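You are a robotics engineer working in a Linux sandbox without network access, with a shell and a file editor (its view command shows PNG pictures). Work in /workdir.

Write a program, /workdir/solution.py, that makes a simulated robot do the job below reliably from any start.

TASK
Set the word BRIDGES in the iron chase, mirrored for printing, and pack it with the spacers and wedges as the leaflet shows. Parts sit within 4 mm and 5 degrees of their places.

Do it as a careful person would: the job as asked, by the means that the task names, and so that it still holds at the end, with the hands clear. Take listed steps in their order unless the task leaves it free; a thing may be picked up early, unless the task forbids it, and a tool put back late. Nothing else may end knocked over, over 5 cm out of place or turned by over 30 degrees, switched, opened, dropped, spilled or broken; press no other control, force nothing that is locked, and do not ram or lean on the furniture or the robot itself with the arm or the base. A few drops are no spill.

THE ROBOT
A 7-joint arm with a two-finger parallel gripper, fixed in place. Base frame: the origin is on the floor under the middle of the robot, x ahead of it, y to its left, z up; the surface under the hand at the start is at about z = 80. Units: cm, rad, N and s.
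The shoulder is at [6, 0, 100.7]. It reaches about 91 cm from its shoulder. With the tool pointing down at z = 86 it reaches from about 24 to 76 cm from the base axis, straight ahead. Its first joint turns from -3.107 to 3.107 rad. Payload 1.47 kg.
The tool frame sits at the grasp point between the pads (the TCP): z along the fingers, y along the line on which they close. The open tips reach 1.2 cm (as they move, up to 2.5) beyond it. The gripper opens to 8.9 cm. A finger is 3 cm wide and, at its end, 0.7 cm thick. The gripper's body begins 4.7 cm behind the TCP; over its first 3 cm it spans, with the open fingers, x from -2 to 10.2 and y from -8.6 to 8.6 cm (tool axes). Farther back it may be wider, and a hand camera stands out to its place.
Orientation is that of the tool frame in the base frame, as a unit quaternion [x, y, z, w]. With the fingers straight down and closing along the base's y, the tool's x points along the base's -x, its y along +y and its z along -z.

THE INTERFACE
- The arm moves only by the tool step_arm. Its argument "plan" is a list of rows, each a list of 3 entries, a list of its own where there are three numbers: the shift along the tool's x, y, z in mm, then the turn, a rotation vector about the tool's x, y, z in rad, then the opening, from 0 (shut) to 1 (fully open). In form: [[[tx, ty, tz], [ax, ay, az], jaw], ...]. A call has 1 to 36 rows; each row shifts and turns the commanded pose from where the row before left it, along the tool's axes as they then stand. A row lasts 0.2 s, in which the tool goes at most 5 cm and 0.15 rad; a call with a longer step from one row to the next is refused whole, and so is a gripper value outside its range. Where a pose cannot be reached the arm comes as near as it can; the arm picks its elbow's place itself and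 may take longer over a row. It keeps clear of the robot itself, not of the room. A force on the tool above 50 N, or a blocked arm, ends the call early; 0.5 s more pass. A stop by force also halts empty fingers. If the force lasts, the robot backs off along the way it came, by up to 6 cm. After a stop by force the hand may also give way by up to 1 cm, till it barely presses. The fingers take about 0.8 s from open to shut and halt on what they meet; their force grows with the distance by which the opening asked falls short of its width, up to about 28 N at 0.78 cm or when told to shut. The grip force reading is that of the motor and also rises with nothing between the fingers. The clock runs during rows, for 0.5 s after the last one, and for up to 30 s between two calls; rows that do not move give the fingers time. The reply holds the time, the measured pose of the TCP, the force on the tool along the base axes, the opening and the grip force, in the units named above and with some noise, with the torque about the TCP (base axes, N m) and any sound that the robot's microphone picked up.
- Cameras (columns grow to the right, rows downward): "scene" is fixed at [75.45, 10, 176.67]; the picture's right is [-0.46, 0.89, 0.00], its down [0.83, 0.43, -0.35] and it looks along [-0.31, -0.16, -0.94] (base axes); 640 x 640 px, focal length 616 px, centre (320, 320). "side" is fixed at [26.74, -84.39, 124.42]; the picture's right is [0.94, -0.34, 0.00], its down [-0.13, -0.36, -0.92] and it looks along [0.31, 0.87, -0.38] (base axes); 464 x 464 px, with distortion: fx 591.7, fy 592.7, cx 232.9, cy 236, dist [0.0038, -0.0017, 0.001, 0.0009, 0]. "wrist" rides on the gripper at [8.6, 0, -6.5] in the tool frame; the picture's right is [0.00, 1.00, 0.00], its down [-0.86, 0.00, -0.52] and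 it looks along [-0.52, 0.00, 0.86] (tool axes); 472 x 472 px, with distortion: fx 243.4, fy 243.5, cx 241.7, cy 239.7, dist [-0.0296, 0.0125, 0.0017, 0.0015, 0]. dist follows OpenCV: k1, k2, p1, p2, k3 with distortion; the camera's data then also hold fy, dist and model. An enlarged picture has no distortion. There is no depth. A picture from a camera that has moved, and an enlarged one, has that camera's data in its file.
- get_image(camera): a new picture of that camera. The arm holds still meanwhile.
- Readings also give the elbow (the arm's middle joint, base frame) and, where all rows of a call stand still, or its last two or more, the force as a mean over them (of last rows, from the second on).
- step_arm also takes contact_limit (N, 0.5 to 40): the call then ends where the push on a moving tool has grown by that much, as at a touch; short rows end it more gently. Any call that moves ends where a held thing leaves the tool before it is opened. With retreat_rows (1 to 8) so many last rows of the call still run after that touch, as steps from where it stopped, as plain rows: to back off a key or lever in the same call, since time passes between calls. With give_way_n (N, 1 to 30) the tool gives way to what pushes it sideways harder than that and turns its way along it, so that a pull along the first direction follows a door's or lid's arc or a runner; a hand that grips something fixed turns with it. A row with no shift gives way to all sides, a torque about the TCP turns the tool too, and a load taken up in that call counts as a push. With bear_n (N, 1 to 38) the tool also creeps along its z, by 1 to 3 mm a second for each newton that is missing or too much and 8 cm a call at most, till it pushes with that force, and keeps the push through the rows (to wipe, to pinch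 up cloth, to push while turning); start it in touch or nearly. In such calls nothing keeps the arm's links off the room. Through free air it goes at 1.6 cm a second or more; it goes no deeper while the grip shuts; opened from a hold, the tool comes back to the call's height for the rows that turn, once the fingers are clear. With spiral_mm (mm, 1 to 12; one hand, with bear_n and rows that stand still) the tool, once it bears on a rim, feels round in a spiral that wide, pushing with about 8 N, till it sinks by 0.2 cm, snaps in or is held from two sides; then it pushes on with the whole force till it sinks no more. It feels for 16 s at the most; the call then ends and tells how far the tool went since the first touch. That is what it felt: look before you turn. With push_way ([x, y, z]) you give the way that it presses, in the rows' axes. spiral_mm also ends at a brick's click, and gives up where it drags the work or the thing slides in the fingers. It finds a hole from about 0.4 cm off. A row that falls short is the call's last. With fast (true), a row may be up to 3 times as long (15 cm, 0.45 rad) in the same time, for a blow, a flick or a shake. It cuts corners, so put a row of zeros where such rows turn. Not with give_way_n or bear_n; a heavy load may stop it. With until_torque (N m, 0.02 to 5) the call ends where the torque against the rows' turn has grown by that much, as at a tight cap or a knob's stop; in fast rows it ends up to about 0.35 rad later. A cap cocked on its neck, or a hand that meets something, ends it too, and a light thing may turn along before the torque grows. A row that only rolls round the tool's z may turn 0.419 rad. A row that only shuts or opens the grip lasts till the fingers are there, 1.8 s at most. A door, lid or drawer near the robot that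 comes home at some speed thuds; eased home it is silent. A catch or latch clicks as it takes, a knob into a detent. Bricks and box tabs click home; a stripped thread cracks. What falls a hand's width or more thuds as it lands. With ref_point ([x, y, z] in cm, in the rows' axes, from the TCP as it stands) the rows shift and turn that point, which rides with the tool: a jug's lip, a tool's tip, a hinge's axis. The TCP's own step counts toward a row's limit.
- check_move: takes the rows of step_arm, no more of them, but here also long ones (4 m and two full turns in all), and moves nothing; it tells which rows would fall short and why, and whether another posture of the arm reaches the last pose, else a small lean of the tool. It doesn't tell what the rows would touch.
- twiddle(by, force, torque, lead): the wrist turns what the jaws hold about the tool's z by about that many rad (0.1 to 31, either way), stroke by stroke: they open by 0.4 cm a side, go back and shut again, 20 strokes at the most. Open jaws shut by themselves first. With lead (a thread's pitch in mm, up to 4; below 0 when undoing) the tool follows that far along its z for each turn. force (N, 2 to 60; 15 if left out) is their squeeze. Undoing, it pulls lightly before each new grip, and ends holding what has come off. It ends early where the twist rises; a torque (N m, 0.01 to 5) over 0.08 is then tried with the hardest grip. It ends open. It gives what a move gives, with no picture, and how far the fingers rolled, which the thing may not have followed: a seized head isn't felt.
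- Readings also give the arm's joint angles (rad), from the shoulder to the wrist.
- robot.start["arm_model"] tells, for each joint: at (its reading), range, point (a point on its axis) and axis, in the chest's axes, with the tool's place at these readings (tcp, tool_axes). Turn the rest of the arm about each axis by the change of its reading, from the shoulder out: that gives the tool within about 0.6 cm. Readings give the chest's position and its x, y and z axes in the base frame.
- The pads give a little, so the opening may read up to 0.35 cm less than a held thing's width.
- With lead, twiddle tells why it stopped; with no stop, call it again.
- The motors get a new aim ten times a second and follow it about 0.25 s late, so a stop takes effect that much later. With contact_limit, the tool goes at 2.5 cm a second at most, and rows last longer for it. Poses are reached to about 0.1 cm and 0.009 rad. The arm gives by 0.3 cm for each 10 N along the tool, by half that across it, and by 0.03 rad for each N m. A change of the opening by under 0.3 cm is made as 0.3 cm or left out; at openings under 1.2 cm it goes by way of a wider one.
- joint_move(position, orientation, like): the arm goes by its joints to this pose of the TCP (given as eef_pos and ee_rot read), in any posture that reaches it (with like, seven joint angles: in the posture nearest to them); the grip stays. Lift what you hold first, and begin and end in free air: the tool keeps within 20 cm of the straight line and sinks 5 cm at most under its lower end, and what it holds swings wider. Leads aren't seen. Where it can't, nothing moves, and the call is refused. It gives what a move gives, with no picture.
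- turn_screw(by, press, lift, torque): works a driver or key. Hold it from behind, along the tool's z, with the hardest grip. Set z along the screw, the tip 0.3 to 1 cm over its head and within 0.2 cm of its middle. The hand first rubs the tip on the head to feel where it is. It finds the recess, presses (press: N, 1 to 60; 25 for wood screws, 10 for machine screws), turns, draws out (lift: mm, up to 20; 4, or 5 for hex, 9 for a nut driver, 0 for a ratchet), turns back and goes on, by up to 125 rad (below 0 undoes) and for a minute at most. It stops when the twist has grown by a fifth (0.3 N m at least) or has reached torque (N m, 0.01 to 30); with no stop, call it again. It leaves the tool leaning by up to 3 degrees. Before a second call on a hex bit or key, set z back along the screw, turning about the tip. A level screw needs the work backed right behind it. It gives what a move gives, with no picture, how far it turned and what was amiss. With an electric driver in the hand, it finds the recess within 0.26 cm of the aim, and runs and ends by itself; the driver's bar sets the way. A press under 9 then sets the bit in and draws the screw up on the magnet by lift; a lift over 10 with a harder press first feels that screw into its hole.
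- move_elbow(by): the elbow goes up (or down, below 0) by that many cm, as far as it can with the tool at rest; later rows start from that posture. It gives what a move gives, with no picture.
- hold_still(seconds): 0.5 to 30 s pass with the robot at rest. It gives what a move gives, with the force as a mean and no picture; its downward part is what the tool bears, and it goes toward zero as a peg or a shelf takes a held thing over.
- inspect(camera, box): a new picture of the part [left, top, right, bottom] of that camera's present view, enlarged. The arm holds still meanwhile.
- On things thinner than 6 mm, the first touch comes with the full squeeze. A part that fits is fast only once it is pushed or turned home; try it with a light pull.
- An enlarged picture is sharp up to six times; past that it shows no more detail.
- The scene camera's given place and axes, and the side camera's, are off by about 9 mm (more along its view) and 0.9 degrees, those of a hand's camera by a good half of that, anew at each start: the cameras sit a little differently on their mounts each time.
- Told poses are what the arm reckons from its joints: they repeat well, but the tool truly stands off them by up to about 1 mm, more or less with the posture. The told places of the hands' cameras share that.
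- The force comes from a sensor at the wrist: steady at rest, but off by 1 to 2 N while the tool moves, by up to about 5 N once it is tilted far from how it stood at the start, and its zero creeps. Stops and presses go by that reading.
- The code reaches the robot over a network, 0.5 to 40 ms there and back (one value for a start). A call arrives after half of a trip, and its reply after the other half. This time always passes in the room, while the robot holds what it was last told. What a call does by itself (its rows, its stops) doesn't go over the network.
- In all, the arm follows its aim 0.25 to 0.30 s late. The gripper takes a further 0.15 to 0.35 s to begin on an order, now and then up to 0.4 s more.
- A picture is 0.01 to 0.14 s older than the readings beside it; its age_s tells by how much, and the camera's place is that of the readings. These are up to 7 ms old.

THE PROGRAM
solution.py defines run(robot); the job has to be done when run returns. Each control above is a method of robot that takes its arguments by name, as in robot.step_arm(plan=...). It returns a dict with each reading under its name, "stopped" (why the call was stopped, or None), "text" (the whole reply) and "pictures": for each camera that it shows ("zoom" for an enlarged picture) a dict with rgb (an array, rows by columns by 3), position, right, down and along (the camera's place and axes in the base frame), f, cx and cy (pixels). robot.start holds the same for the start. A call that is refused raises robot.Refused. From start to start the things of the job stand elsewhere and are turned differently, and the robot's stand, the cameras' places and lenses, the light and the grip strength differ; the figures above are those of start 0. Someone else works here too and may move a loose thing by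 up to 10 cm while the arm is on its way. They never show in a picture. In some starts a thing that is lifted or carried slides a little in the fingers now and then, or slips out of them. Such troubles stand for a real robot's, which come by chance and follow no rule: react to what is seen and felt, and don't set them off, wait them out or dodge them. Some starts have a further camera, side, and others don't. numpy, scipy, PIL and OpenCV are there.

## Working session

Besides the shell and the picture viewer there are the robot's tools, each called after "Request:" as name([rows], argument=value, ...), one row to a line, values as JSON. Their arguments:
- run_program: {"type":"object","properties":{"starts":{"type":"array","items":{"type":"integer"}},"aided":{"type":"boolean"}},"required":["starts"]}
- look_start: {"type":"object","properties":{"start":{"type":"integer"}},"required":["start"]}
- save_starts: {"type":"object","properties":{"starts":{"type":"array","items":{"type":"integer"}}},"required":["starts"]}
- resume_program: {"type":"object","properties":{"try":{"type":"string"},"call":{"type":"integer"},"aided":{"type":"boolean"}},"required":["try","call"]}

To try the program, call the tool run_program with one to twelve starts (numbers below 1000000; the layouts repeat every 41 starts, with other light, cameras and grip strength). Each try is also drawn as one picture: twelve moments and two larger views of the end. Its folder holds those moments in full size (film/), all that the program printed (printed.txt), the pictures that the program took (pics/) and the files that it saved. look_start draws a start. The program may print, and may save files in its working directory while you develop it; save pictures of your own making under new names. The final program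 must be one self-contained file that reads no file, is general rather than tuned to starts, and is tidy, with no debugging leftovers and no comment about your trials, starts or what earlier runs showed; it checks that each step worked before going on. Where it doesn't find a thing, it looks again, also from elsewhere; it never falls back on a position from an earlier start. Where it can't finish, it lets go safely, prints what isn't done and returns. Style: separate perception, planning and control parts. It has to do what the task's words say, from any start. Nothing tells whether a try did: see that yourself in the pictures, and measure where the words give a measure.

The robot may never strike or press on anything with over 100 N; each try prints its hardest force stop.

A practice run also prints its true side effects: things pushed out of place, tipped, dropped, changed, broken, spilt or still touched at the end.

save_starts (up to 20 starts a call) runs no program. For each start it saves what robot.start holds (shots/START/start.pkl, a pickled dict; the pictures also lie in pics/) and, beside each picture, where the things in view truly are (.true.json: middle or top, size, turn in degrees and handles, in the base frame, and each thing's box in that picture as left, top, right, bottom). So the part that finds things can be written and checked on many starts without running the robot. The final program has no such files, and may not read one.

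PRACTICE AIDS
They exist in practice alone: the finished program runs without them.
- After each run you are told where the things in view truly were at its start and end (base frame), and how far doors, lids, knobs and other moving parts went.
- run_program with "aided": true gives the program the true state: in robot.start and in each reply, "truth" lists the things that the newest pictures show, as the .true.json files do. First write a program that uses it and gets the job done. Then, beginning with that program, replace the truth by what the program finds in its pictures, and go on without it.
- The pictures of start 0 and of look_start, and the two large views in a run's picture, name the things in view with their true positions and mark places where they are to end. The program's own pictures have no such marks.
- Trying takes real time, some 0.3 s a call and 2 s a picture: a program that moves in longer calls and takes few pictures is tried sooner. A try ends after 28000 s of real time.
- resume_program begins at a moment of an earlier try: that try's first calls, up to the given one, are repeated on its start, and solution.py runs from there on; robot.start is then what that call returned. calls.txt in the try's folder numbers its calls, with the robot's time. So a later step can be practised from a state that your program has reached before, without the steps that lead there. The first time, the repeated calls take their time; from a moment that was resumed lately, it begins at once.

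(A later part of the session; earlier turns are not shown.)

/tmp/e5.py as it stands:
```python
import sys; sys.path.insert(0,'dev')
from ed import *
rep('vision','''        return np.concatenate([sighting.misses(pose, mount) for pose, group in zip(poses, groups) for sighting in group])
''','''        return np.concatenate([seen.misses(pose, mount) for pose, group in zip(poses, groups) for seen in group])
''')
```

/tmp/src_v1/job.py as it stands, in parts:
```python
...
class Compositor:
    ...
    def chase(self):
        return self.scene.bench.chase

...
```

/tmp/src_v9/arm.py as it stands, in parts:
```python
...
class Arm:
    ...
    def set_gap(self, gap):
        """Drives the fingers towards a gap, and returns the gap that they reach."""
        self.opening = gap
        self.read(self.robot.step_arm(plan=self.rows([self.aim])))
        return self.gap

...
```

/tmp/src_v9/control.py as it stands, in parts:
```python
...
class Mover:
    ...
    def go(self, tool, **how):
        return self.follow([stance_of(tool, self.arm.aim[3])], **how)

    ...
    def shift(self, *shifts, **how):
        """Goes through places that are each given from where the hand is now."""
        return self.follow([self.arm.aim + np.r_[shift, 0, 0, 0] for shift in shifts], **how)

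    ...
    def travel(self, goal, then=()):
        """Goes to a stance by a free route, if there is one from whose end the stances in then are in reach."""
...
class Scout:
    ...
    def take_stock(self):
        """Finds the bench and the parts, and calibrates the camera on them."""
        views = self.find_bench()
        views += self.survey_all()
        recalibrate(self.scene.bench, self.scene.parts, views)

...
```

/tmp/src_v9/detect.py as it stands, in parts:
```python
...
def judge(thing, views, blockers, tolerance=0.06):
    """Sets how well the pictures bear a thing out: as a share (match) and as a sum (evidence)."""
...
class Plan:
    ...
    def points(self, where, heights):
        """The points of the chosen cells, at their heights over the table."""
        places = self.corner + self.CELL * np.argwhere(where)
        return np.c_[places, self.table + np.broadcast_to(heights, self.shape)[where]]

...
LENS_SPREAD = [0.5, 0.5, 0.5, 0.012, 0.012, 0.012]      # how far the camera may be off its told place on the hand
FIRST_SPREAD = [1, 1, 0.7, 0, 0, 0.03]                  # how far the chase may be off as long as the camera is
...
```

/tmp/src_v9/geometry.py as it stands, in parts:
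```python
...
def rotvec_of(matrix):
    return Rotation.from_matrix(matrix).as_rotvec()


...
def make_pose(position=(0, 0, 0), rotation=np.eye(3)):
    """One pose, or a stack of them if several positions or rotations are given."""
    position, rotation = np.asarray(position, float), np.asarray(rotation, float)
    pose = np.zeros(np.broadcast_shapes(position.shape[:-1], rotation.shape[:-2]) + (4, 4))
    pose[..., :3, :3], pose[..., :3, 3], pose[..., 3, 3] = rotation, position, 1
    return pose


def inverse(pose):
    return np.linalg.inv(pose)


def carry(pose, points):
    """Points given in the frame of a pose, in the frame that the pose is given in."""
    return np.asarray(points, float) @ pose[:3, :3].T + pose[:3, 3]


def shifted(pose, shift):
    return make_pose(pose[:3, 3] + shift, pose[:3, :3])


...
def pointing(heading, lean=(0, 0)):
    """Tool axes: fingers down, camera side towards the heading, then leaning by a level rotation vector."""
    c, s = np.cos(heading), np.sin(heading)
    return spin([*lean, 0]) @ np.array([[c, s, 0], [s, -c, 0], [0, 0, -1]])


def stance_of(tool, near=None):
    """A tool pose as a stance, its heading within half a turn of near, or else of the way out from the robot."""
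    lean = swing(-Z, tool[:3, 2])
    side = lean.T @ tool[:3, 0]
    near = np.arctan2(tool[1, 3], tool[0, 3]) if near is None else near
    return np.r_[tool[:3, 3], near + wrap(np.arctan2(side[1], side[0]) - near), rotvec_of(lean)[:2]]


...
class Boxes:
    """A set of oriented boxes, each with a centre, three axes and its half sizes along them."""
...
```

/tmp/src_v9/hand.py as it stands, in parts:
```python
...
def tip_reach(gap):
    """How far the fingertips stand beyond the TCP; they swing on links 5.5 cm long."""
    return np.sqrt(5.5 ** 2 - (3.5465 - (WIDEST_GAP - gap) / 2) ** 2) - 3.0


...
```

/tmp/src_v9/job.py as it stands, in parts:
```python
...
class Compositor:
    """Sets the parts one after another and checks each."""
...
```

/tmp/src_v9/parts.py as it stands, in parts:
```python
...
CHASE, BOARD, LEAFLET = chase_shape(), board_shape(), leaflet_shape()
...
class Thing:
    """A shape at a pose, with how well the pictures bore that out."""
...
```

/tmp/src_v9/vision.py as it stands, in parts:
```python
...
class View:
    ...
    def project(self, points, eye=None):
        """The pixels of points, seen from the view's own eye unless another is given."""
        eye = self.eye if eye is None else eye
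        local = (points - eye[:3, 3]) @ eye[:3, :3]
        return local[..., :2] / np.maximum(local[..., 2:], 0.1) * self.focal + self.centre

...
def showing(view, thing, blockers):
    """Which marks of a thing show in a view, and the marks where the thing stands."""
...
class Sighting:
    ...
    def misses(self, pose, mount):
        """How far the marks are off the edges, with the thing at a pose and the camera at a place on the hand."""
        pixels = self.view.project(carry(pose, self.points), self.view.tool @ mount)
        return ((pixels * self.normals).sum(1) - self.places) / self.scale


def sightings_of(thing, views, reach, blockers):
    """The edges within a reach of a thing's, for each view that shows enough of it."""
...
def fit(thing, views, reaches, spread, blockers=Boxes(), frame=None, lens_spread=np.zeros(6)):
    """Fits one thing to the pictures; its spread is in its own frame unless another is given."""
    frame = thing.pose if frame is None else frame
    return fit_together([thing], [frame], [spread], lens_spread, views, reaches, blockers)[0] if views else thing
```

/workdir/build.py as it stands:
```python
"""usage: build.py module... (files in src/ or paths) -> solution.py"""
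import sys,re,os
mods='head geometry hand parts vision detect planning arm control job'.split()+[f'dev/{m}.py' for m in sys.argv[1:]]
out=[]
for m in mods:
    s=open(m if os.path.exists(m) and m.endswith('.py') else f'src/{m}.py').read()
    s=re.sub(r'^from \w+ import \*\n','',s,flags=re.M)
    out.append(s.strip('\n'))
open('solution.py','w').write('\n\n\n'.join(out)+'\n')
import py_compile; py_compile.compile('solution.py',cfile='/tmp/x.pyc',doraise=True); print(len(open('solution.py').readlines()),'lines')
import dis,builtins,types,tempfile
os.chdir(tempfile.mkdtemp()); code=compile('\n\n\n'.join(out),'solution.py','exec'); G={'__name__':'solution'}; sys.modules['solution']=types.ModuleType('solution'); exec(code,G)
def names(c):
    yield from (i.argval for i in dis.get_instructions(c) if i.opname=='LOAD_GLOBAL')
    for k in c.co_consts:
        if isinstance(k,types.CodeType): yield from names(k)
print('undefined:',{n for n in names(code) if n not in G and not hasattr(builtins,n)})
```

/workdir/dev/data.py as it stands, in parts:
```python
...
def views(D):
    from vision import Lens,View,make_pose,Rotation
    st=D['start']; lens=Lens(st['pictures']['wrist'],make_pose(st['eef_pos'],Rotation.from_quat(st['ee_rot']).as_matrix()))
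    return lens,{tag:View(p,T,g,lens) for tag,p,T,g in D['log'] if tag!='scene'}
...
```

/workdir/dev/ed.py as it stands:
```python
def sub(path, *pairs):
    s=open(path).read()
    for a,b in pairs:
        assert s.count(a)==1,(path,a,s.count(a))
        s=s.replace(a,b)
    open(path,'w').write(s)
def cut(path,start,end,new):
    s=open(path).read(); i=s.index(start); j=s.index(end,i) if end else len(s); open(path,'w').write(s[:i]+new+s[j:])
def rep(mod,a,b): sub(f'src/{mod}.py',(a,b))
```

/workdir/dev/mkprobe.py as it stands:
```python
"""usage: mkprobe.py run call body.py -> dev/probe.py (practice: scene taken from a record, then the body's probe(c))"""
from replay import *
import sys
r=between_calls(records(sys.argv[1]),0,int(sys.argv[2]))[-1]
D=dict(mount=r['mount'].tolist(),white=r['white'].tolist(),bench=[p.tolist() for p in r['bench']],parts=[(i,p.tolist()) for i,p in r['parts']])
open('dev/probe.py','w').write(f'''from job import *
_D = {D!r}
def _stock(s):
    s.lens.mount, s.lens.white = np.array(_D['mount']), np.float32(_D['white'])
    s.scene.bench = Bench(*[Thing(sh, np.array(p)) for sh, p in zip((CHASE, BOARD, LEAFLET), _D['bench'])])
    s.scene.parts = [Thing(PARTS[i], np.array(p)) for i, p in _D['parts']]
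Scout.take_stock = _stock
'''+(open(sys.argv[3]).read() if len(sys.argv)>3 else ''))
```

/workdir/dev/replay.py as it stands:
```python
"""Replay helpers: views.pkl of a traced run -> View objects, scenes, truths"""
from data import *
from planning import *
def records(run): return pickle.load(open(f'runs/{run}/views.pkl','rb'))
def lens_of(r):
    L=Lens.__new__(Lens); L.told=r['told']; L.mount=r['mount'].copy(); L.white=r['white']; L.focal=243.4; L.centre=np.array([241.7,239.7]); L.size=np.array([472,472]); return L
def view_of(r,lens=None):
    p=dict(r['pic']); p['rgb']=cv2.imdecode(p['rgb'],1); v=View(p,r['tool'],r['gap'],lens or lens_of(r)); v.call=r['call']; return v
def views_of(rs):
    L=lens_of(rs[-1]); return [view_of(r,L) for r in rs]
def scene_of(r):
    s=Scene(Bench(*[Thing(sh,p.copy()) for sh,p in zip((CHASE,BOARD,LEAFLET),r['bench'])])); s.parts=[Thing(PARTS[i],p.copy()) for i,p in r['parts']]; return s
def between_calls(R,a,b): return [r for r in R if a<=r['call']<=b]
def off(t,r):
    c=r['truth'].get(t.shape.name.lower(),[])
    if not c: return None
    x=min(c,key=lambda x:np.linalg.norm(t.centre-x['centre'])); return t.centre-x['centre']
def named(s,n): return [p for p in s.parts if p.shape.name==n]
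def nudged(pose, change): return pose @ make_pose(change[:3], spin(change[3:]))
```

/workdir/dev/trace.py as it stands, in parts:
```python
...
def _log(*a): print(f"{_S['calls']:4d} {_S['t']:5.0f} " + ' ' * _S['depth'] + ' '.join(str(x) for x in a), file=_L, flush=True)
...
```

```bash
cd /workdir && head -12 runs/034_start130/trace.txt | cut -c1-170; grep -n "^def calibrate" -B62 -A50 src/detect.py | sed 's/^[0-9]*[-:]//'
```

```text
   0     0 find_bench
   4     9  joint_move [ 0.  -0.4 -0.   1.9  0.   1.7  0. ]
  37    49  chase [52.07 -8.85 82.24] yaw -90 tilt 0 m0.85/37 true-off [-0.23  0.25  0.14] yaw -90.0 tilt 0
  37    49  board [48.85 -8.88 80.84] yaw -90 tilt 0 m0.75/28
  37    49  leaflet [ 59.51 -10.37  93.34] yaw -90 tilt 0 m0.88/18
  37    49 survey
 101   107  long wedge [ 42.89 -16.4   83.43] yaw 89 tilt 1 m0.72/15 true-off [-0.21  0.2   0.03] yaw 89.0 tilt 0
 101   107  short wedge [42.27 -1.4  83.62] yaw 90 tilt 2 m0.63/8 true-off [-0.23  0.2   0.22] yaw -90.0 tilt 0
 101   107  long spacer [ 55.46 -32.57  82.41] yaw 90 tilt 1 m0.74/16 true-off [-0.14  0.23  0.11] yaw -90.0 tilt 0
 101   107  long spacer [ 50.73 -32.55  82.28] yaw 90 tilt 1 m0.83/16 true-off [-0.17  0.25 -0.02] yaw -90.0 tilt 0
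 101   107  short spacer [ 45.81 -29.71  82.39] yaw 105 tilt 1 m0.68/9 true-off [-0.19  0.29  0.09] yaw 105.0 tilt 0
 101   107  letter G [44.32  8.09 82.72] yaw -87 tilt 1 m0.74/21 true-off [-0.28  0.19  0.02] yaw -87.0 tilt 0
# ======================================================================================

LENS_SPREAD = [0.5, 0.5, 0.5, 0.012, 0.012, 0.012]      # how far the camera may be off its told place on the hand
FIRST_SPREAD = [1, 1, 0.7, 0, 0, 0.03]                  # how far the chase may be off as long as the camera is
CHASE_SPREAD = [0.3, 0.3, 0, 0, 0, 0.03]                # how far it may have slid and turned between two looks


def find_clutter(views, bench, parts):
    """Boxes round whatever else stands tall near the board."""
    plan = Plan(views, bench.chase.centre, (28, 58), bench.table, bench.leaflet.solid)
    points = plan.raised(0.25, np.arange(0.5, 13, 0.5), 4, 0.3)
    points = apart_from(points[points[:, 2] > bench.table + 3], bench.leaflet.boxes, 2.5)
    known = boxes_of(parts + [bench.chase]).distances(points * [1, 1, 0] + Z * (bench.table + 2))
    tops = tiles(points[known.min(1, initial=np.inf) > 3], 2, 30)
    return Boxes.spanning(*[(x - 2.2, x + 2.2, y - 2.2, y + 2.2, bench.table, z + 2) for x, y, z in tops])


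def find_large(shape, views, places, yaws, cell, blockers=Boxes()):
    """A large upright thing that stands near one of the places, turned by about one of the yaws."""
    middle = places.mean(0)
    patches = [Patch(view, middle, np.ptp(places, axis=0).max() + 2 * shape.radius, cell) for view in views]
    patches = [(patch, patch.gains()) for patch in patches]
    rough = [search(shape, spin([Z * yaw]), places, 0, patches, 1)[0] for yaw in yaws]
    reaches = cell * np.array([4, 3, 2, 1.5, 1, 0.6])
    fitted = [judge(fit(thing, views, reaches, [2, 2, 0.3, 0, 0, 0.08], blockers), views, blockers, cell)
              for thing in sorted(rough, key=lambda t: -t.evidence)[:3]]
    return max(fitted, key=lambda t: t.evidence)


def find_chase(views, board):
    """The likeliest place of the chase on the board."""
    places = carry(board.pose, grid(np.arange(-24, 24.1, 0.8), np.arange(-9, 9.1, 0.8), BOARD.size[2]))
    return find_large(CHASE, views, places, yaw_of(board.pose) + np.arange(-0.6, 0.61, 0.075), 0.35)


def find_bench(views, table):
    """The board, the chase on it and the leaflet behind it, or None.  Their y axes point away from the robot."""
    green = Plan(views, (60, 0), (35, 70), table, Boxes()).coloured(GREEN, [BOARD.size[2]])
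    if len(green) < 2000:
        return None
    places = np.median(green, axis=0) + grid(np.arange(-9, 9.1, 1.5), np.arange(-18, 18.1, 1.5), -BOARD.size[2])
    board = find_large(BOARD, views, places, -np.pi / 2 + np.arange(-0.5, 0.51, 0.05), 0.6)
    places = carry(board.pose, grid(np.arange(-15, 15.1), np.arange(6, 22.1), 0))
    leaflet = find_large(LEAFLET, views, places, yaw_of(board.pose) + np.arange(-0.3, 0.31, 0.05), 0.4)
    return Bench(find_chase(views, board), board, leaflet)


def fit_mount(chase, views):
    """Fits the chase together with the camera's place on the hand.  Its parallel edges call for several starts."""
    lens, steps, best = views[0].lens, np.arange(-3, 4) * 0.55, (Thing(CHASE, chase.pose, 0), views[0].lens.told)
    spreads = {'spread': FIRST_SPREAD, 'lens_spread': LENS_SPREAD}
    for shift in sorted(grid(steps, steps, [-0.9, 0, 0.9]), key=np.linalg.norm):
        lens.mount = shifted(lens.told, shift)
        start = Thing(CHASE, shifted(chase.pose, views[0].tool[:3, :3] @ shift))
        fitted = judge(fit(start, views, [1, 0.7, 0.5, 0.3, 0.2], **spreads), views, Boxes(), 0.1)
        best = max(best, (fitted, lens.mount), key=lambda pair: pair[0].match)
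        if fitted.match > 0.84:
            break
    chase, lens.mount = best
    return fit(chase, views, [0.3, 0.2, 0.12, 0.1], **spreads)


def calibrate(bench, views):
    """Fits the chase, the camera's place on the hand and its colour cast, then the rest of the bench."""
    lens, bench.chase = views[0].lens, fit_mount(bench.chase, views)
    floor = carry(bench.chase.pose, grid([-6, 0, 6], [-2, 2], CHASE_FLOOR))
    white = np.median(np.concatenate([sample(view.rgb, view.project(floor))[view.shows(floor)] for view in views]), 0)
    lens.white = np.float32(white / white.mean())
    judge(bench.chase, views, Boxes(), 0.1)
    fit_bench(bench, views)


def best_fit(thing, moves, views, reaches, spread, blockers, tolerance):
    """The best fit from a thing's pose and from poses beside it, as parallel edges may catch a single fit."""
    starts = [thing] + [Thing(thing.shape, thing.pose @ move) for move in moves]
    fits = [judge(fit(start, views, reaches, spread, blockers), views, blockers, tolerance) for start in starts]
    return max(fits, key=lambda fitted: fitted.match + 0.04 * (fitted is fits[0]))


def fit_bench(bench, views):
    """Fits the board and the leaflet, at the height that the chase gives."""
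    spread, blockers = [1, 1, 0, 0, 0, 0.03], bench.chase.solid
    moves = [make_pose(y * Y, spin(yaw * Z)) for y in (-1.2, -0.8, -0.4, 0.6) for yaw in (-0.02, 0, 0.02)]
    for thing in (bench.board, bench.leaflet):
        thing.pose[2, 3] = bench.chase.pose[2, 3] - BOARD.size[2]
        rough = fit(thing, views, [1.6, 1.2, 0.8, 0.5], spread, blockers)
        thing.pose = best_fit(rough, moves, views, [0.6, 0.4, 0.3, 0.2], spread, blockers, 0.15).pose


def recalibrate(bench, parts, views):
    """Fits the camera's place on the hand once more, together with the chase and the parts round it."""
    things, spreads = [bench.chase, *parts], [FIRST_SPREAD] + [[0.5, 0.5, 0.5, 0.05, 0.05, 0.05]] * len(parts)
    fitted = fit_together(things, [thing.pose for thing in things], spreads, LENS_SPREAD, views, [0.4, *REACHES],
                          solids_of([bench.board, bench.leaflet]))
    for thing, other in zip(things, fitted):
        thing.pose = other.pose
    fit_bench(bench, views)


@dataclass
class Bench:
    """The things that stay: the table, the board, the chase and the leaflet."""
    chase: Thing
    board: Thing
    leaflet: Thing

    @property
    def table(self):
        return self.board.pose[2, 3]

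    @property
    def boxes(self):
        top = Boxes.spanning((0, 200, -150, 150, self.table - 5, self.table))
```

```bash
cd /workdir && cat src/vision.py
```

```text
from parts import *
# ======================================================================================
# Perception: pictures, and fitting a shape to them
# ======================================================================================


class Lens:
    """What is known of the wrist camera: where it sits on the hand, and its colour cast."""

    def __init__(self, picture, tool):
        self.told = inverse(tool) @ make_pose(picture['position'], picture_axes(picture))
        self.mount = self.told.copy()
        self.focal, self.centre = picture['f'], np.array([picture['cx'], picture['cy']])
        self.size = np.array(picture['rgb'].shape[1::-1])
        self.white = np.ones(3, np.float32)


def picture_axes(picture):
    return Rotation.from_matrix(np.array([picture['right'], picture['down'], picture['along']]).T).as_matrix()


def sample(image, pixels):
    """An image's values at pixels that need not be whole."""
    pixels = np.asarray(pixels, np.float32)
    rows = pixels.reshape(len(pixels), -1, 2)
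    values = cv2.remap(image, rows[..., 0], rows[..., 1], cv2.INTER_LINEAR, borderMode=cv2.BORDER_REPLICATE)
    return values.reshape(pixels.shape[:-1] + image.shape[2:])


def tones_of(rgb):
    """Brightness and two differences of hue."""
    return rgb @ np.float32([[1, 2.7, 1.1], [1, -2.7, 1.1], [1, 0, -2.2]]) / 3


def blurred(rgb, blur):
    return cv2.GaussianBlur(np.float32(rgb), (0, 0), blur)


def ramp(values, zero, one):
    return np.clip((values - zero) / (one - zero), 0, 1)


def colour_maps(rgb, cell):
    """How well each pixel fits each colour of the marks; rgb is white-balanced, with cell cm to a pixel."""
    red, green, blue = np.moveaxis(rgb + 6, 2, 0)
    u, v = np.log(red / green), np.log(green / blue)
    warmth = np.maximum(red - blue, 0)
    window = np.ones((2 * int(0.5 / cell) + 1,) * 2, np.uint8)
    most, least = cv2.dilate(warmth, window), cv2.erode(warmth, window)
    ink = ramp((most - warmth) / (most - least + 0.25 * most + 3), 0.3, 0.55)
    is_green, is_red = ramp(u, -0.05, -0.18), ramp(u - 0.15 * v, 0.25, 0.36)
    wood = ramp(u, -0.02, 0.08) * ramp(v, 0.12, 0.25) * (1 - is_red)
    return np.array([wood, wood * (1 - ink), ink * (1 - is_green) * (1 - is_red), is_red * ramp(u, 1.35, 1.1),
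                     ramp(v, 0.5, 0.75) * (1 - is_red), ramp(np.hypot(u, 0.6 * v), 0.25, 0.12), is_green])


class View:
    """An undistorted wrist picture and the pose of the hand that took it."""

    def __init__(self, picture, tool, gap, lens):
        self.lens, self.rgb = lens, picture['rgb']
        self.focal, self.centre = picture['f'], np.array([picture['cx'], picture['cy']]) - 0.5
        self.size = np.array(self.rgb.shape[1::-1])
        self.tool = make_pose(tool[:3, 3], picture_axes(picture) @ lens.told[:3, :3].T)
        self.hand = (finger_boxes(gap) + palm_boxes(gap)).placed(self.tool)

    def clear(self, blockers=Boxes()):
        """A picture that is 1 where neither the hand nor a blocker is in the way."""
        clear = np.ones(self.rgb.shape[:2], np.float32)
        for corners in (self.hand + blockers).grown(0.25).corners():
            outline = cv2.convexHull(np.clip(self.project(corners), -2e4, 2e4).astype(np.int32))
            cv2.fillConvexPoly(clear, outline, 0)
        return cv2.erode(clear, np.ones((5, 5), np.uint8), borderValue=0)

    @property
    def eye(self):
        """The camera's pose."""
        return self.tool @ self.lens.mount

    def project(self, points, eye=None):
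        """The pixels of points, seen from the view's own eye unless another is given."""
        eye = self.eye if eye is None else eye
        local = (points - eye[:3, 3]) @ eye[:3, :3]
        return local[..., :2] / np.maximum(local[..., 2:], 0.1) * self.focal + self.centre

    def scale(self, point):
        """Pixels for each cm at a point."""
        return self.focal / max((point - self.eye[:3, 3]) @ self.eye[:3, 2], 1)

    def frames(self, points, border=4):
        """Which points lie within the picture."""
        pixels = self.project(points)
        return ((pixels > border) & (pixels < self.size - 1 - border)).all(-1)

    def shows(self, points, blockers=Boxes()):
        """Which points lie within the picture, with neither the hand nor a blocker before them."""
        return self.frames(points) & ~(self.hand.grown(0.1) + blockers).hide(self.eye[:3, 3], points)

    def facing(self, marks):
        """How squarely the better of each mark's faces is turned to the eye."""
        return (marks.normals * unit(self.eye[:3, 3] - marks.points)[..., None, :]).sum(-1).max(-1)

    def tones_at(self, pixels, blur):
        """The picture's tones at pixels, after a blur."""
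        flat, rim = pixels.reshape(-1, 2), 3 * blur + 2
        (left, top), (right, bottom) = np.clip([flat.min(0) - rim, flat.max(0) + rim], 0, self.size - 1).astype(int)
        return tones_of(sample(blurred(self.rgb[top:bottom + 1, left:right + 1], blur), pixels - [left, top]))

    def edges_near(self, marks, reach):
        """For each edge mark: its normal in the picture, the offset of the best edge along it, its strength."""
        pixels = self.project(marks.points)
        ways = unit(self.project(marks.points + 0.01 * marks.ways) - pixels)
        normals = ways[:, ::-1] * [1, -1]
        step = max(0.5, reach / 6)
        offsets = np.arange(-10, 11) * step
        spots = (pixels[:, None, None] + offsets[:, None, None] * normals[:, None, None]
                 + np.array([[-1.5], [0], [1.5]]) * max(step, 1) * ways[:, None, None])
        patch = self.tones_at(spots, 2 ** round(np.log2(step)) * 0.8 + 0.4)
        level = patch[..., 0].mean(axis=(1, 2))[:, None] + 25
        across = np.linalg.norm((patch[:, 2:] - patch[:, :-2]).mean(2), axis=2) / level
        along = np.linalg.norm(patch[:, 1:-1, 2] - patch[:, 1:-1, 0], axis=2) / level * step / (1.5 * max(step, 1))
        before, here, after = across[:, :-2], across[:, 1:-1], across[:, 2:]
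        strength = here ** 2 / (here ** 2 + 4 * along[:, 1:-1] ** 2 + (0.04 * np.sqrt(step)) ** 2)
        strength *= (here >= before) & (here > after)
        bend = np.minimum(before - 2 * here + after, -1e-9)
        places = offsets[2:-2] + step * np.clip(0.5 * (before - after) / bend, -1, 1)
        best = np.argmax(strength * here ** 0.3 * np.exp(-0.5 * (places / reach * 1.5) ** 2), axis=1)
        rows = np.arange(len(best))
        return normals, places[rows, best], strength[rows, best]


def showing(view, thing, blockers):
    """Which marks of a thing show in a view, and the marks where the thing stands."""
    marks = thing.shape.marks.placed(thing.pose)
    seen = (view.facing(marks) > np.where(marks.colours < 0, 0.03, 0.25)) & view.frames(marks.points)
    if seen.any():
        seen[seen] = view.shows(marks.points[seen], thing.solid.grown(-0.03) + blockers)
    return seen, marks


@dataclass
class Sighting:
    """The edges that one view shows near a thing's edge marks."""
    view: View
    points: np.ndarray      # the marks, in the thing's frame
    normals: np.ndarray     # across the edges, in the picture
    places: np.ndarray      # of the edges along those normals
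    trust: np.ndarray
    scale: float            # pixels for each cm
    reach: float            # how far off the edges were sought

    def misses(self, pose, mount):
        """How far the marks are off the edges, with the thing at a pose and the camera at a place on the hand."""
        pixels = self.view.project(carry(pose, self.points), self.view.tool @ mount)
        return ((pixels * self.normals).sum(1) - self.places) / self.scale


def sightings_of(thing, views, reach, blockers):
    """The edges within a reach of a thing's, for each view that shows enough of it."""
    sightings = []
    for view in views:
        seen, marks = showing(view, thing, blockers)
        seen &= marks.colours < 0
        if seen.sum() > 5:
            scale = view.scale(thing.centre)
            pixels = max(reach * scale, 1.5)
            normals, offsets, strength = view.edges_near(marks[seen], pixels)
            places = (view.project(marks.points[seen]) * normals).sum(1) + offsets
            sightings.append(Sighting(view, thing.shape.marks.points[seen], normals, places,
                                      strength * marks.weights[seen], scale, pixels / scale))
    return sightings


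def robust_step(misses, slopes, sightings, change, spread):
    """The step that best removes the misses, heeding outliers little and keeping the whole change near its spread."""
    trust = np.concatenate([sighting.trust for sighting in sightings])
    reach = np.concatenate([np.full(len(sighting.trust), sighting.reach) for sighting in sightings])
    step = np.zeros(len(change))
    for _ in range(4):
        weights = trust / (0.5 * reach) ** 2 / (1 + ((misses + slopes @ step) / (0.4 * reach)) ** 2)
        step = -np.linalg.solve(slopes.T @ (slopes * weights[:, None]) + np.diag(spread ** -2.0),
                                slopes.T @ (weights * misses) + change / spread ** 2)
    return step


def fit_together(things, frames, spreads, lens_spread, views, reaches, blockers):
    """Moves things, and the camera's place on the hand, until the things' edges lie on those in the pictures.

    A spread is how far a pose is expected to be off along and about the axes of its frame.
    Reaches are the distances at which edges are sought, round after round.
    """
    lens, things = views[0].lens, [Thing(thing.shape, thing.pose) for thing in things]
    frames, spread = np.array([*frames, lens.mount]), np.ravel([*spreads, lens_spread])
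    starts = inverse(frames) @ [*(thing.pose for thing in things), lens.mount]
    free, change = np.flatnonzero(spread), np.zeros(len(spread))

    def poses_after(change):
        moves = change.reshape(-1, 6)
        return frames @ make_pose(moves[:, :3], spin(moves[:, 3:])) @ starts

    def misses_after(change, groups):
        *poses, mount = poses_after(change)
        return np.concatenate([seen.misses(pose, mount) for pose, group in zip(poses, groups) for seen in group])

    for reach in reaches:
        groups = [sightings_of(thing, views, reach, blockers + solids_of(t for t in things if t is not thing))
                  for thing in things]
        if not any(groups):
            break
        misses = misses_after(change, groups)
        slopes = np.array([misses_after(change + step, groups) - misses for step in 1e-4 * np.eye(len(spread))[free]])
        change[free] += robust_step(misses, slopes.T / 1e-4, sum(groups, []), change[free], spread[free])
        *poses, lens.mount = poses_after(change)
        things = [Thing(thing.shape, pose) for thing, pose in zip(things, poses)]
    return things


def fit(thing, views, reaches, spread, blockers=Boxes(), frame=None, lens_spread=np.zeros(6)):
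    """Fits one thing to the pictures; its spread is in its own frame unless another is given."""
    frame = thing.pose if frame is None else frame
    return fit_together([thing], [frame], [spread], lens_spread, views, reaches, blockers)[0] if views else thing
```

```bash
cd /workdir && cat > dev/v2.py <<'EOF'
from replay import *
import glob
np.set_printoptions(precision=2,suppress=True,linewidth=200)
rows=[]
for f in sorted(glob.glob('runs/*/views.pkl')):
    run=f.split('/')[1]
    if run[:3] not in ('023','024','028','029','034'): continue
    R=records(run); r=[r for r in R if r['bench'] and len(r['parts'])>=10]
    if not r: continue
    r=r[0]; s=scene_of(r); d=inverse(r['told'])@r['mount']
    o=[off(p,r) for p in s.parts]; o=np.array([x for x in o if x is not None])
    print(run[:3],run[9:].ljust(3),'chase',off(s.bench.chase,r),'parts',np.median(o,0),'mount',r['mount'][:3,3]-r['told'][:3,3],np.degrees(rotvec_of(d[:3,:3])).round(1))
EOF
python3 dev/v2.py; grep -n "truth\|mount" dev/e5.py | head
```

```text
023 21  chase [0.03 0.03 0.1 ] parts [ 0.03  0.03 -0.01] mount [-0.04 -0.08  0.26] [-0.2  0.6  0.4]
023 22  chase [0.   0.05 0.1 ] parts [-0.01  0.02  0.02] mount [-0.23  0.03  0.09] [ 0.3 -0.9 -0. ]
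023 24  chase [-0.11  0.08  0.02] parts [-0.11  0.04  0.01] mount [ 0.22  0.22 -0.07] [-0.4 -0.1 -0.3]
023 54  chase [-0.01  0.06  0.05] parts [-0.01  0.05 -0.07] mount [ 0.23  0.3  -0.14] [ 0.7  0.2 -0. ]
023 62  chase [-0.    0.04  0.1 ] parts [0.01 0.02 0.02] mount [-0.2   0.22  0.14] [-0.3  0.6 -0.4]
024 48  chase [0.01 0.01 0.01] parts [ 0.01 -0.   -0.07] mount [-0.19 -0.42  0.56] [-0.1 -0.8 -0.9]
024 53  chase [-0.07 -0.1   0.01] parts [-0.07 -0.11 -0.04] mount [ 0.4   0.13 -0.02] [ 0.1 -0.2  0.3]
024 61  chase [0.01 0.08 0.04] parts [ 0.    0.07 -0.04] mount [ 0.68 -0.29 -0.41] [-0.2  0.1  0.3]
024 63  chase [-0.04  0.    0.04] parts [-0.04 -0.   -0.04] mount [-0.07  0.18 -0.28] [ 0.2  0.3 -0.1]
024 64  chase [0.   0.11 0.04] parts [-0.    0.11 -0.05] mount [-1.09 -0.25  0.33] [ 0.7  0.3 -0. ]
024 66  chase [0.01 0.04 0.05] parts [ 0.01  0.03 -0.05] mount [-0.17  0.47  0.04] [-0.3  0.3  0. ]
028 101 chase [0.01 0.02 0.02] parts [ 0.02  0.01 -0.07] mount [ 0.27  0.44 -0.24] [ 0.4 -0.2 -0.1]
028 103 chase [0.01 0.01 0.02] parts [ 0.01  0.01 -0.04] mount [ 0.34 -0.07 -0.81] [-0.4 -0.3  0.1]
028 104 chase [0.11 0.08 0.13] parts [0.09 0.08 0.  ] mount [ 0.24 -0.01  0.6 ] [ 0.5  0.6 -0.5]
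028 90  chase [ 0.04 -0.03 -0.  ] parts [ 0.05 -0.03 -0.13] mount [ 0.23  0.37 -0.25] [ 0.5 -0.1  0.2]
028 95  chase [-0.04  0.02  0.06] parts [-0.05  0.03 -0.03] mount [0.28 0.26 0.09] [ 0.4 -0.4  0. ]
028 96  chase [-0.08 -0.03  0.13] parts [-0.08 -0.07  0.09] mount [ 0.29  0.   -1.38] [-0.2 -0.7  0. ]
029 102 chase [-0.02 -0.01  0.02] parts [-0.01 -0.01 -0.07] mount [-0.03  0.06 -0.11] [-0.1 -0.3  0.3]
029 105 chase [ 0.06 -0.03  0.03] parts [ 0.06 -0.04 -0.09] mount [ 0.06 -0.14 -0.6 ] [ 0.2 -0.8  0.3]
029 82  chase [-0.02  0.01  0.09] parts [-0.02  0.01  0.02] mount [-0.52 -0.34  0.59] [ 0.1 -0.1 -0. ]
029 84  chase [ 0.01 -0.    0.05] parts [ 0.01 -0.02 -0.02] mount [-0.24 -0.23 -0.04] [ 0.5 -0.   0. ]
029 92  chase [0.01 0.04 0.1 ] parts [0.01 0.02 0.02] mount [ 0.75 -0.49 -0.54] [ 0.2 -0.6  0.3]
029 99  chase [-0.09 -0.03 -0.07] parts [-0.09 -0.04 -0.08] mount [ 0.28 -0.13 -0.09] [-0.2  0.  -0. ]
034 126 chase [0.07 0.03 0.13] parts [ 0.07  0.02 -0.03] mount [-0.07  0.22 -0.43] [ 0.7  0.2 -0.2]
034 130 chase [-0.24  0.24  0.19] parts [-0.23  0.16  0.18] mount [-0.5   0.08 -0.57] [-0.2  0.2 -0. ]
034 132 chase [-0.01  0.01  0.05] parts [-0.02 -0.   -0.02] mount [-0.12  0.01 -0.02] [-0.1  0.4 -0.1]
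034 136 chase [ 0.02  0.12 -0.02] parts [-0.01  0.12 -0.08] mount [-0.28  0.51  0.47] [-0.   0.1 -0.3]
034 141 chase [-0.1   0.04  0.07] parts [-0.09 -0.    0.02] mount [ 0.14  0.1  -0.34] [ 0.2  0.1 -0.4]
034 145 chase [ 0.03 -0.05  0.13] parts [ 0.01 -0.03 -0.  ] mount [ 0.01  0.27 -0.25] [-0.1  0.5 -0.2]
7:        for t in st.get('truth',[]):
11:    mount=inverse(a.tool)@make_pose(w['position'],np.array([w['right'],w['down'],w['along']]).T)
20:            d=unit(np.array(wish)+k*out); R0=pointing(h); R=swing(R0@mount[:3,:3]@ray,d)@R0
21:            Tl=make_pose(P-dist*d-R@mount[:3,3],R)
44:    pickle.dump(dict(log=log,truth=T,mount=mount,start={k:robot.start[k] for k in ('pictures','eef_pos','ee_rot')}),open('survey.pkl','wb'))
```

```bash
cd /workdir && cat > dev/v3.py <<'EOF'
from replay import *
import sys
np.set_printoptions(precision=2,suppress=True,linewidth=200)
R=records(sys.argv[1]); first=[r for r in R if r['bench'] and len(r['parts'])>=10][0]
pre=[r for r in R if r['call']<first['call']]
print([(r['call'],np.round(r['tool'][:3,3]).astype(int).tolist(),round(np.degrees(stance_of(r['tool'])[3]))) for r in pre if r['call']<=38])
L=lens_of(first); V=[view_of(r,L) for r in pre]; s=scene_of(first); C=[v for v in V if v.call<=37]
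true=np.array(first['truth']['chase'][0]['centre'])
def show(tag,ch,views):
    d=inverse(L.told)@L.mount; j=judge(Thing(CHASE,ch.pose),views,Boxes(),.1)
    S=sightings_of(ch,views,.2,Boxes()); m=[np.sqrt(np.average(np.minimum(x.misses(ch.pose,L.mount)**2,.01),weights=x.trust)) for x in S]
    print(tag,'off',ch.centre-true,f'm{j.match:.3f}','mount',L.mount[:3,3]-L.told[:3,3],np.degrees(rotvec_of(d[:3,:3])).round(2),'rms',(np.array(m)*10).round(2))
show('as run',s.bench.chase,C); m0=L.mount.copy()
ch=Thing(CHASE,shifted(s.bench.chase.pose,true+[0,0,.05]-s.bench.chase.centre))
for sh in ([0,0,0],[0,0,.4],[.3,0,.3],[-.3,0,.3],[0,.3,.3],[0,-.3,.3]):
    L.mount=shifted(m0,np.array(sh,float)); c=fit(ch,C,[.7,.5,.3,.2,.12,.1],np.zeros(6),lens_spread=LENS_SPREAD); show('fixed ',c,C)
    c=fit(c,C,[.2,.12,.1,.1],FIRST_SPREAD,lens_spread=LENS_SPREAD); show(' freed',c,C)
EOF
python3 dev/v3.py 034_start130; python3 dev/v3.py 024_start48 | head -4
```

```text
[(7, [51, -22, 114], 0), (10, [51, 0, 114], 0), (13, [51, 22, 114], 0), (16, [51, -16, 104], 91), (19, [51, -9, 96], 93), (22, [52, -18, 93], 91), (25, [41, -9, 91], 0), (28, [45, -9, 95], 0), (31, [52, 1, 93], -91), (34, [51, -9, 96], -93), (37, [51, -2, 104], -92)]
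as run off [-0.24  0.24  0.19] m0.844 mount [-0.5   0.08 -0.57] [-0.17  0.18 -0.  ] rms [0.25 0.84 0.61 0.41 0.37 0.65 0.58 0.36 0.59 0.31 0.35]
fixed  off [0.   0.   0.05] m0.697 mount [-0.69 -0.23  0.16] [-0.    0.9   0.14] rms [0.46 0.74 0.16 0.77 0.76 0.47 0.66 0.69 0.68 0.58 0.64]
 freed off [0.02 0.01 0.01] m0.697 mount [-0.71 -0.24  0.21] [0.02 0.92 0.12] rms [0.38 0.75 0.23 0.78 0.77 0.46 0.68 0.69 0.66 0.58 0.62]
fixed  off [0.   0.   0.05] m0.697 mount [-0.69 -0.24  0.15] [0.   0.92 0.14] rms [0.46 0.73 0.17 0.77 0.76 0.48 0.65 0.68 0.7  0.58 0.65]
 freed off [0.02 0.01 0.01] m0.696 mount [-0.72 -0.24  0.21] [0.02 0.92 0.11] rms [0.38 0.75 0.24 0.78 0.77 0.46 0.67 0.69 0.67 0.58 0.63]
fixed  off [0.   0.   0.05] m0.665 mount [-0.44  0.21 -0.29] [0.   0.26 0.06] rms [0.42 0.57 0.68 0.78 0.7  0.58 0.63 0.6  0.52 0.63 0.69]
 freed off [-0.05  0.09  0.12] m0.712 mount [-0.4   0.28 -0.46] [-0.09  0.13  0.04] rms [0.16 0.86 0.53 0.5  0.66 0.75 0.31 0.31 0.71 0.59 0.71]
fixed  off [0.   0.   0.05] m0.697 mount [-0.69 -0.24  0.15] [0.01 0.92 0.15] rms [0.47 0.73 0.17 0.77 0.76 0.47 0.65 0.68 0.7  0.58 0.64]
 freed off [0.02 0.01 0.01] m0.696 mount [-0.72 -0.24  0.21] [0.02 0.92 0.12] rms [0.38 0.75 0.24 0.78 0.78 0.46 0.67 0.69 0.67 0.58 0.62]
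fixed  off [0.   0.   0.05] m0.666 mount [-0.63 -0.04  0.07] [-0.04  0.56  0.13] rms [0.64 0.76 0.27 0.74 0.72 0.82 0.59 0.63 0.66 0.65 0.67]
 freed off [ 0.01  0.04 -0.04] m0.697 mount [-0.74 -0.16  0.23] [0.01 0.8  0.09] rms [0.35 0.73 0.26 0.77 0.76 0.51 0.72 0.67 0.61 0.62 0.61]
fixed  off [0.   0.   0.05] m0.697 mount [-0.69 -0.25  0.15] [0.   0.92 0.14] rms [0.46 0.73 0.18 0.77 0.76 0.48 0.65 0.68 0.7  0.57 0.65]
 freed off [0.02 0.01 0.01] m0.696 mount [-0.72 -0.24  0.21] [0.02 0.92 0.12] rms [0.38 0.75 0.24 0.78 0.78 0.46 0.67 0.69 0.67 0.58 0.63]
[(7, [51, -22, 113], 0), (10, [51, 0, 114], 0), (13, [51, 22, 114], 0), (16, [50, -17, 104], 91), (19, [50, -10, 97], 92), (22, [51, -20, 93], 91), (25, [40, -11, 92], 0), (28, [45, -11, 96], 0), (31, [51, -1, 93], -92), (34, [50, -10, 97], -92), (37, [50, -4, 104], -91)]
as run off [0.01 0.01 0.01] m0.915 mount [-0.19 -0.42  0.56] [-0.09 -0.76 -0.85] rms [0.34 0.43 0.36 0.38 0.42 0.32 0.17 0.34 0.26 0.4  0.26]
fixed  off [0.   0.   0.05] m0.916 mount [-0.22 -0.44  0.5 ] [ 0.02 -0.72 -0.85] rms [0.38 0.46 0.39 0.29 0.43 0.3  0.19 0.31 0.27 0.42 0.25]
 freed off [ 0.01 -0.    0.02] m0.918 mount [-0.22 -0.44  0.53] [ 0.02 -0.72 -0.84] rms [0.37 0.44 0.35 0.29 0.41 0.33 0.19 0.33 0.26 0.36 0.23]
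```

```bash
cd /workdir && sed -n '/^ 113 /,/^ 122 /p;/^ 190 /,/^ 199 /p;/^ 268 /,/^ 280 /p' runs/034_start130/trace.txt | cut -c1-150 | sed 's/  */ /g'; sed -n '117,123p;194,199p;272,280p' runs/034_start130/calls.txt | cut -c1-200; ls runs/034_start130 runs/034_start130/pics | head -20; grep -h "gap .* open" runs/034_start130/trace.txt | awk '{print $4}' | tr '\n' ' '; echo; grep -h "gap .* open" runs/034_start132/trace.txt | awk '{print $4}' | tr '\n' ' '
```

```text
 113 151 long spacer [ 50.81 -32.56 82.44] yaw 90 tilt 0 m0.87/27 true-off [-0.09 0.24 0.14] yaw -90.0 tilt 0 2 views
 113 151 pick long spacer
 119 163 > 13r lim 4 at [50.81, -40.09, 85.05] F [-0.1, -0.1, 0.0] gap 1.87 
 121 165 SETBACK the fingers did not close on the long spacer as they should
 121 165 RESULT setback the fingers did not close on the long spacer as they should
 121 165 recover
 122 166 survey
 190 235 long spacer [ 55.54 -32.54 82.52] yaw 90 tilt 0 m0.82/26 true-off [-0.06 0.26 0.22] yaw -90.0 tilt 0 2 views
 190 235 pick long spacer
 196 246 > 13r lim 4 at [55.55, -32.56, 85.12] F [0.1, 0.1, -0.1] gap 2.48 
 198 249 SETBACK the fingers did not close on the long spacer as they should
 198 249 recover
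 199 250 survey
 268 317 long spacer [ 55.58 -32.56 82.5 ] yaw 91 tilt 0 m0.83/26 true-off [-0.12 0.14 0.2 ] yaw -90.0 tilt 0 2 views
 268 317 pick long spacer
 274 328 > 13r lim 4 at [55.62, -32.55, 85.01] F [0.2, 0.2, 0.1] gap 2.48 
 276 331 gap 1.29 open 2.5 stance [ 55.61 -32.56 88.06 1.58 0. 0. ] q [-0.5 0.5 -0.1 1.6 0.1 1. -2.2]
 276 331 set_in far spacer
 278 333 > 14r lim None at [54.32, -16.16, 88.67] F [0.5, -0.2, 0.3] gap 0.0 stopped in row 9: the held thing left the tool; the commanded pose is
 279 334 SETBACK the long spacer slipped out
 279 334 recover
 280 335 survey
117 158.3 s inspect
118 159.5 s step_arm
119 162.7 s step_arm
120 163.9 s step_arm
121 165.1 s step_arm
122 166.5 s step_arm
123 166.6 s check_move
194 241.4 s inspect
195 242.6 s step_arm
196 245.8 s step_arm
197 247.2 s step_arm
198 248.6 s step_arm
199 250.0 s step_arm
272 323.6 s inspect
273 324.8 s step_arm
274 328.0 s step_arm
275 329.4 s step_arm
276 330.8 s step_arm
277 330.8 s check_move
278 333.1 s step_arm
279 333.9 s step_arm
280 335.3 s step_arm
runs/034_start130:
calls.txt
film
film.png
pics
printed.txt
solution.py
trace.txt
views.pkl

runs/034_start130/pics:
000_scene.json
000_scene.png
000_side.json
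000_side.png
000_wrist.json
000_wrist.png
008_zoom.json
008_zoom.png
012_zoom.json
1.29 1.29 4.01 4.01 2.58 4.01 4.01 4.01 4.01 4.01 4.01 4.01 4.01 4.01 4.01 4.01 4.01 1.29 4.01 4.01 4.01 3.81 4.01 4.01 4.01 4.01 4.01 4.01 
1.29 1.6 1.29 1.6 1.6 1.29 4.0 2.69 4.0 4.0 4.0 4.0 4.0 4.0 4.0 4.0 1.6 1.32 1.2 2.6 
```

```bash
cd /workdir && cat > dev/v4.py <<'EOF'
from replay import *
import sys
np.set_printoptions(precision=2,suppress=True,linewidth=200)
for run in sys.argv[1:]:
    R=records(run)[:11]; L=lens_of(R[-1]); print(run,'told',L.told[:3,3])
    for r in R[::1]:
        v=view_of(r,L); print('  ',r['call'],np.array(r['pic']['position'])-(v.tool@L.told)[:3,3],np.degrees(rotvec_of(r['tool'][:3,:3].T@v.tool[:3,:3])).round(2),r['pic'].get('age_s'),round(r['pic']['f']))
EOF
python3 dev/v4.py 034_start130 024_start48; cat runs/034_start130/pics/000_wrist.json; echo; cat runs/024_start48/pics/000_wrist.json
```

```text
034_start130 told [ 8.77  0.01 -6.44]
   7 [-0.28  0.07 -0.03] [ 0.32 -0.03  0.11] 0.04 239
   10 [-0.29  0.1  -0.04] [0.3  0.01 0.14] 0.039 239
   13 [-0.27  0.07 -0.  ] [0.23 0.04 0.05] 0.028 239
   16 [-0.19 -0.1  -0.04] [0.05 0.15 0.05] 0.015 494
   19 [-0.16 -0.1   0.01] [0.05 0.15 0.01] 0.047 345
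   22 [-0.2  -0.08 -0.08] [0.15 0.1  0.03] 0.026 343
   25 [-0.27  0.09 -0.08] [ 0.31 -0.09  0.13] 0.024 362
   28 [-0.27  0.07 -0.03] [ 0.24 -0.1   0.06] 0.034 362
   31 [-0.1   0.19 -0.06] [ 0.15 -0.14  0.07] 0.032 344
   34 [-0.11  0.18  0.07] [ 0.04 -0.09  0.1 ] 0.031 344
   37 [-0.08  0.16 -0.03] [ 0.05 -0.16 -0.01] 0.03 494
024_start48 told [ 8.67 -0.19 -6.46]
   7 [-0.08 -0.37 -0.02] [-0.13  0.12 -0.13] 0.042 239
   10 [-0.06 -0.35 -0.02] [-0.11  0.12 -0.13] 0.041 239
   13 [-0.06 -0.38 -0.04] [-0.08  0.02 -0.13] 0.03 239
   16 [ 0.17 -0.22  0.01] [-0.05 -0.06 -0.02] 0.046 492
   19 [ 0.18 -0.22  0.06] [-0.15 -0.   -0.1 ] 0.046 345
   22 [ 0.18 -0.22 -0.  ] [-0.03 -0.09 -0.1 ] 0.044 345
   25 [-0.04 -0.41 -0.05] [-0.08  0.03 -0.14] 0.042 361
   28 [-0.04 -0.35 -0.03] [-0.1  -0.05 -0.11] 0.043 362
   31 [-0.22 -0.13 -0.06] [-0.    0.02 -0.02] 0.032 344
   34 [-0.23 -0.14 -0.02] [ 0.06  0.04 -0.04] 0.031 344
   37 [-0.21 -0.17 -0.04] [ 0.03  0.16 -0.06] 0.02 492
{"position": [28.38, 12.44, 118.1], "right": [0.002, 1.0, -0.0059], "down": [0.8589, 0.0014, 0.5121], "along": [0.5121, -0.0061, -0.859], "f": 243.4, "cx": 241.7, "cy": 239.7, "fy": 243.5, "dist": [-0.0296, 0.0125, 0.0017, 0.0015, 0], "model": "radial", "age_s": 0.021}
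{"position": [34.68, -0.16, 114.0], "right": [-0.0012, 1.0, -0.0022], "down": [0.855, 0.0023, 0.5187], "along": [0.5187, -0.0013, -0.855], "f": 243.4, "cx": 241.7, "cy": 239.7, "fy": 243.5, "dist": [-0.0296, 0.0125, 0.0017, 0.0015, 0], "model": "radial", "age_s": 0.027}
```

```bash
cd /workdir && cat > dev/v5.py <<'EOF'
from replay import *
import sys
R=records(sys.argv[1]); first=[r for r in R if r['bench'] and len(r['parts'])>=10][0]
L=lens_of(first); V=[view_of(r,L) for r in R if 16<=r['call']<=37]; s=scene_of(first); ch=s.bench.chase
ims=[]
for v in V:
    seen,m=showing(v,ch,Boxes()); seen&=m.colours<0; P=v.project(m.points[seen])
    im=cv2.resize(v.rgb,None,fx=2,fy=2,interpolation=cv2.INTER_CUBIC)
    for p in P: cv2.circle(im,tuple(np.round((p+.5)*2-.5).astype(int)),1,(255,0,0),-1)
    c=(v.project(carry(ch.pose,np.array([[8.,0,0]])))[0]*2).astype(int); c=np.clip(c,160,944-160)
    ims.append(im[c[1]-160:c[1]+160,c[0]-160:c[0]+160])
cv2.imwrite('/tmp/o.png',np.vstack([np.hstack(ims[:4]),np.hstack(ims[4:8])])[...,::-1])
EOF
python3 dev/v5.py 034_start130
```

```text
(no output)
```

View /tmp/o.png

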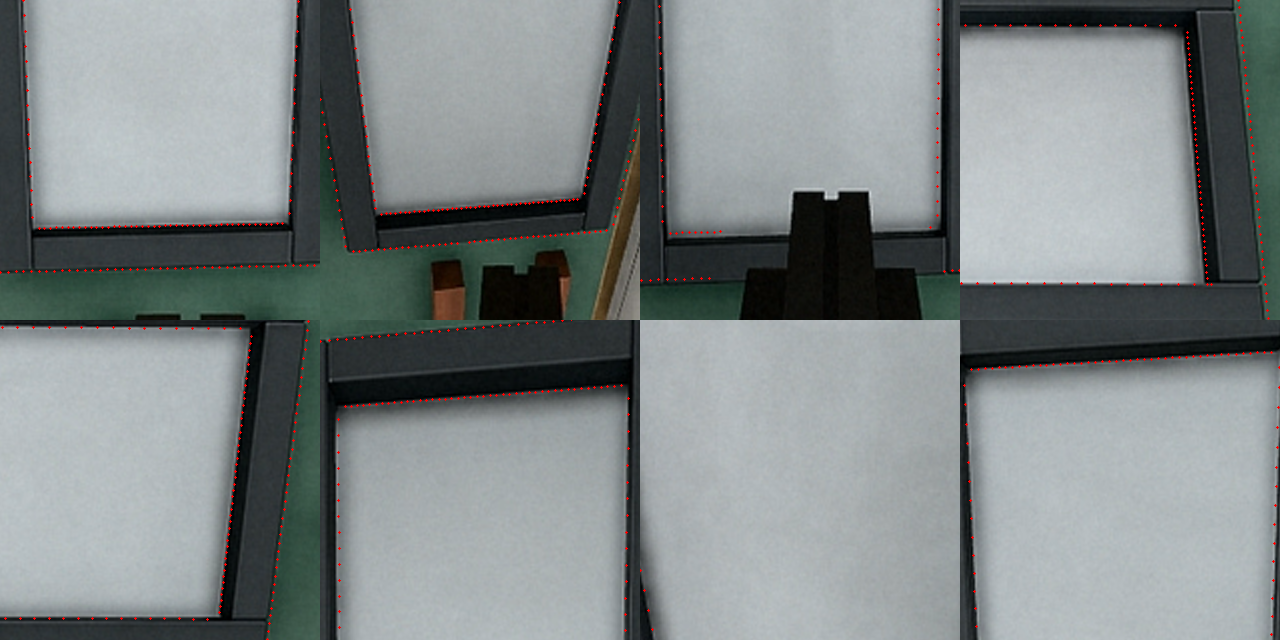

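```bash
cd /workdir && cat > dev/x6.py <<'EOF'
def _probe(c):
    c.scout.take_stock(); m, arm, h = c.mover, c.arm, c.handler; arm.set_gap(0)
    C = np.array([52.3, -9.1, 81.85])
    def tip(): return carry(arm.tool, Z * tip_reach(0))
    for P, hs in ((C, (0, 90, -90)), (C + [0, 7, 0], (0,)), (np.array([53.2, -33, 83.1]) + [2.4, 0, 0], (90,)), (np.array([52, 3.8 + 6, 81.5]), (0,))):
        for hd in hs:
            t = make_pose(P + Z * tip_reach(0), pointing(np.radians(hd)))
            if not m.travel(stance_of(shifted(t, 1.5 * Z))): _log('RESULT no way'); continue
            m.shift(-0.8 * Z); m.shift(-1.4 * Z, step=.04, limit=1.5); o = [f'z {tip()[2] - P[2]:.2f} F{arm.force[2]:.1f}']
            if P is C:
                m.go(shifted(t, .3 * Z))
                for way, room in ((X, 4.15), (-X, 4.15), (Y, 10.02), (-Y, 10.02)):
                    half = 1.5 if abs(way @ t[:3, 0]) > .9 else .75
                    m.go(shifted(t, .3 * Z + way * (room - half - .8))); m.shift(way * 1.5, step=.04, limit=1.2)
                    o.append(f'{way[:2]} {way @ (tip() - C) + half - room:.2f}'); m.go(shifted(t, .3 * Z))
            _log('RESULT', P, hd, *o, _S['q']); m.shift(3 * Z)
Compositor.work = _probe
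EOF
python3 dev/mkprobe.py 034_start130 108 dev/x6.py && python3 build.py trace probe
```

```text
2570 lines
undefined: set()
```

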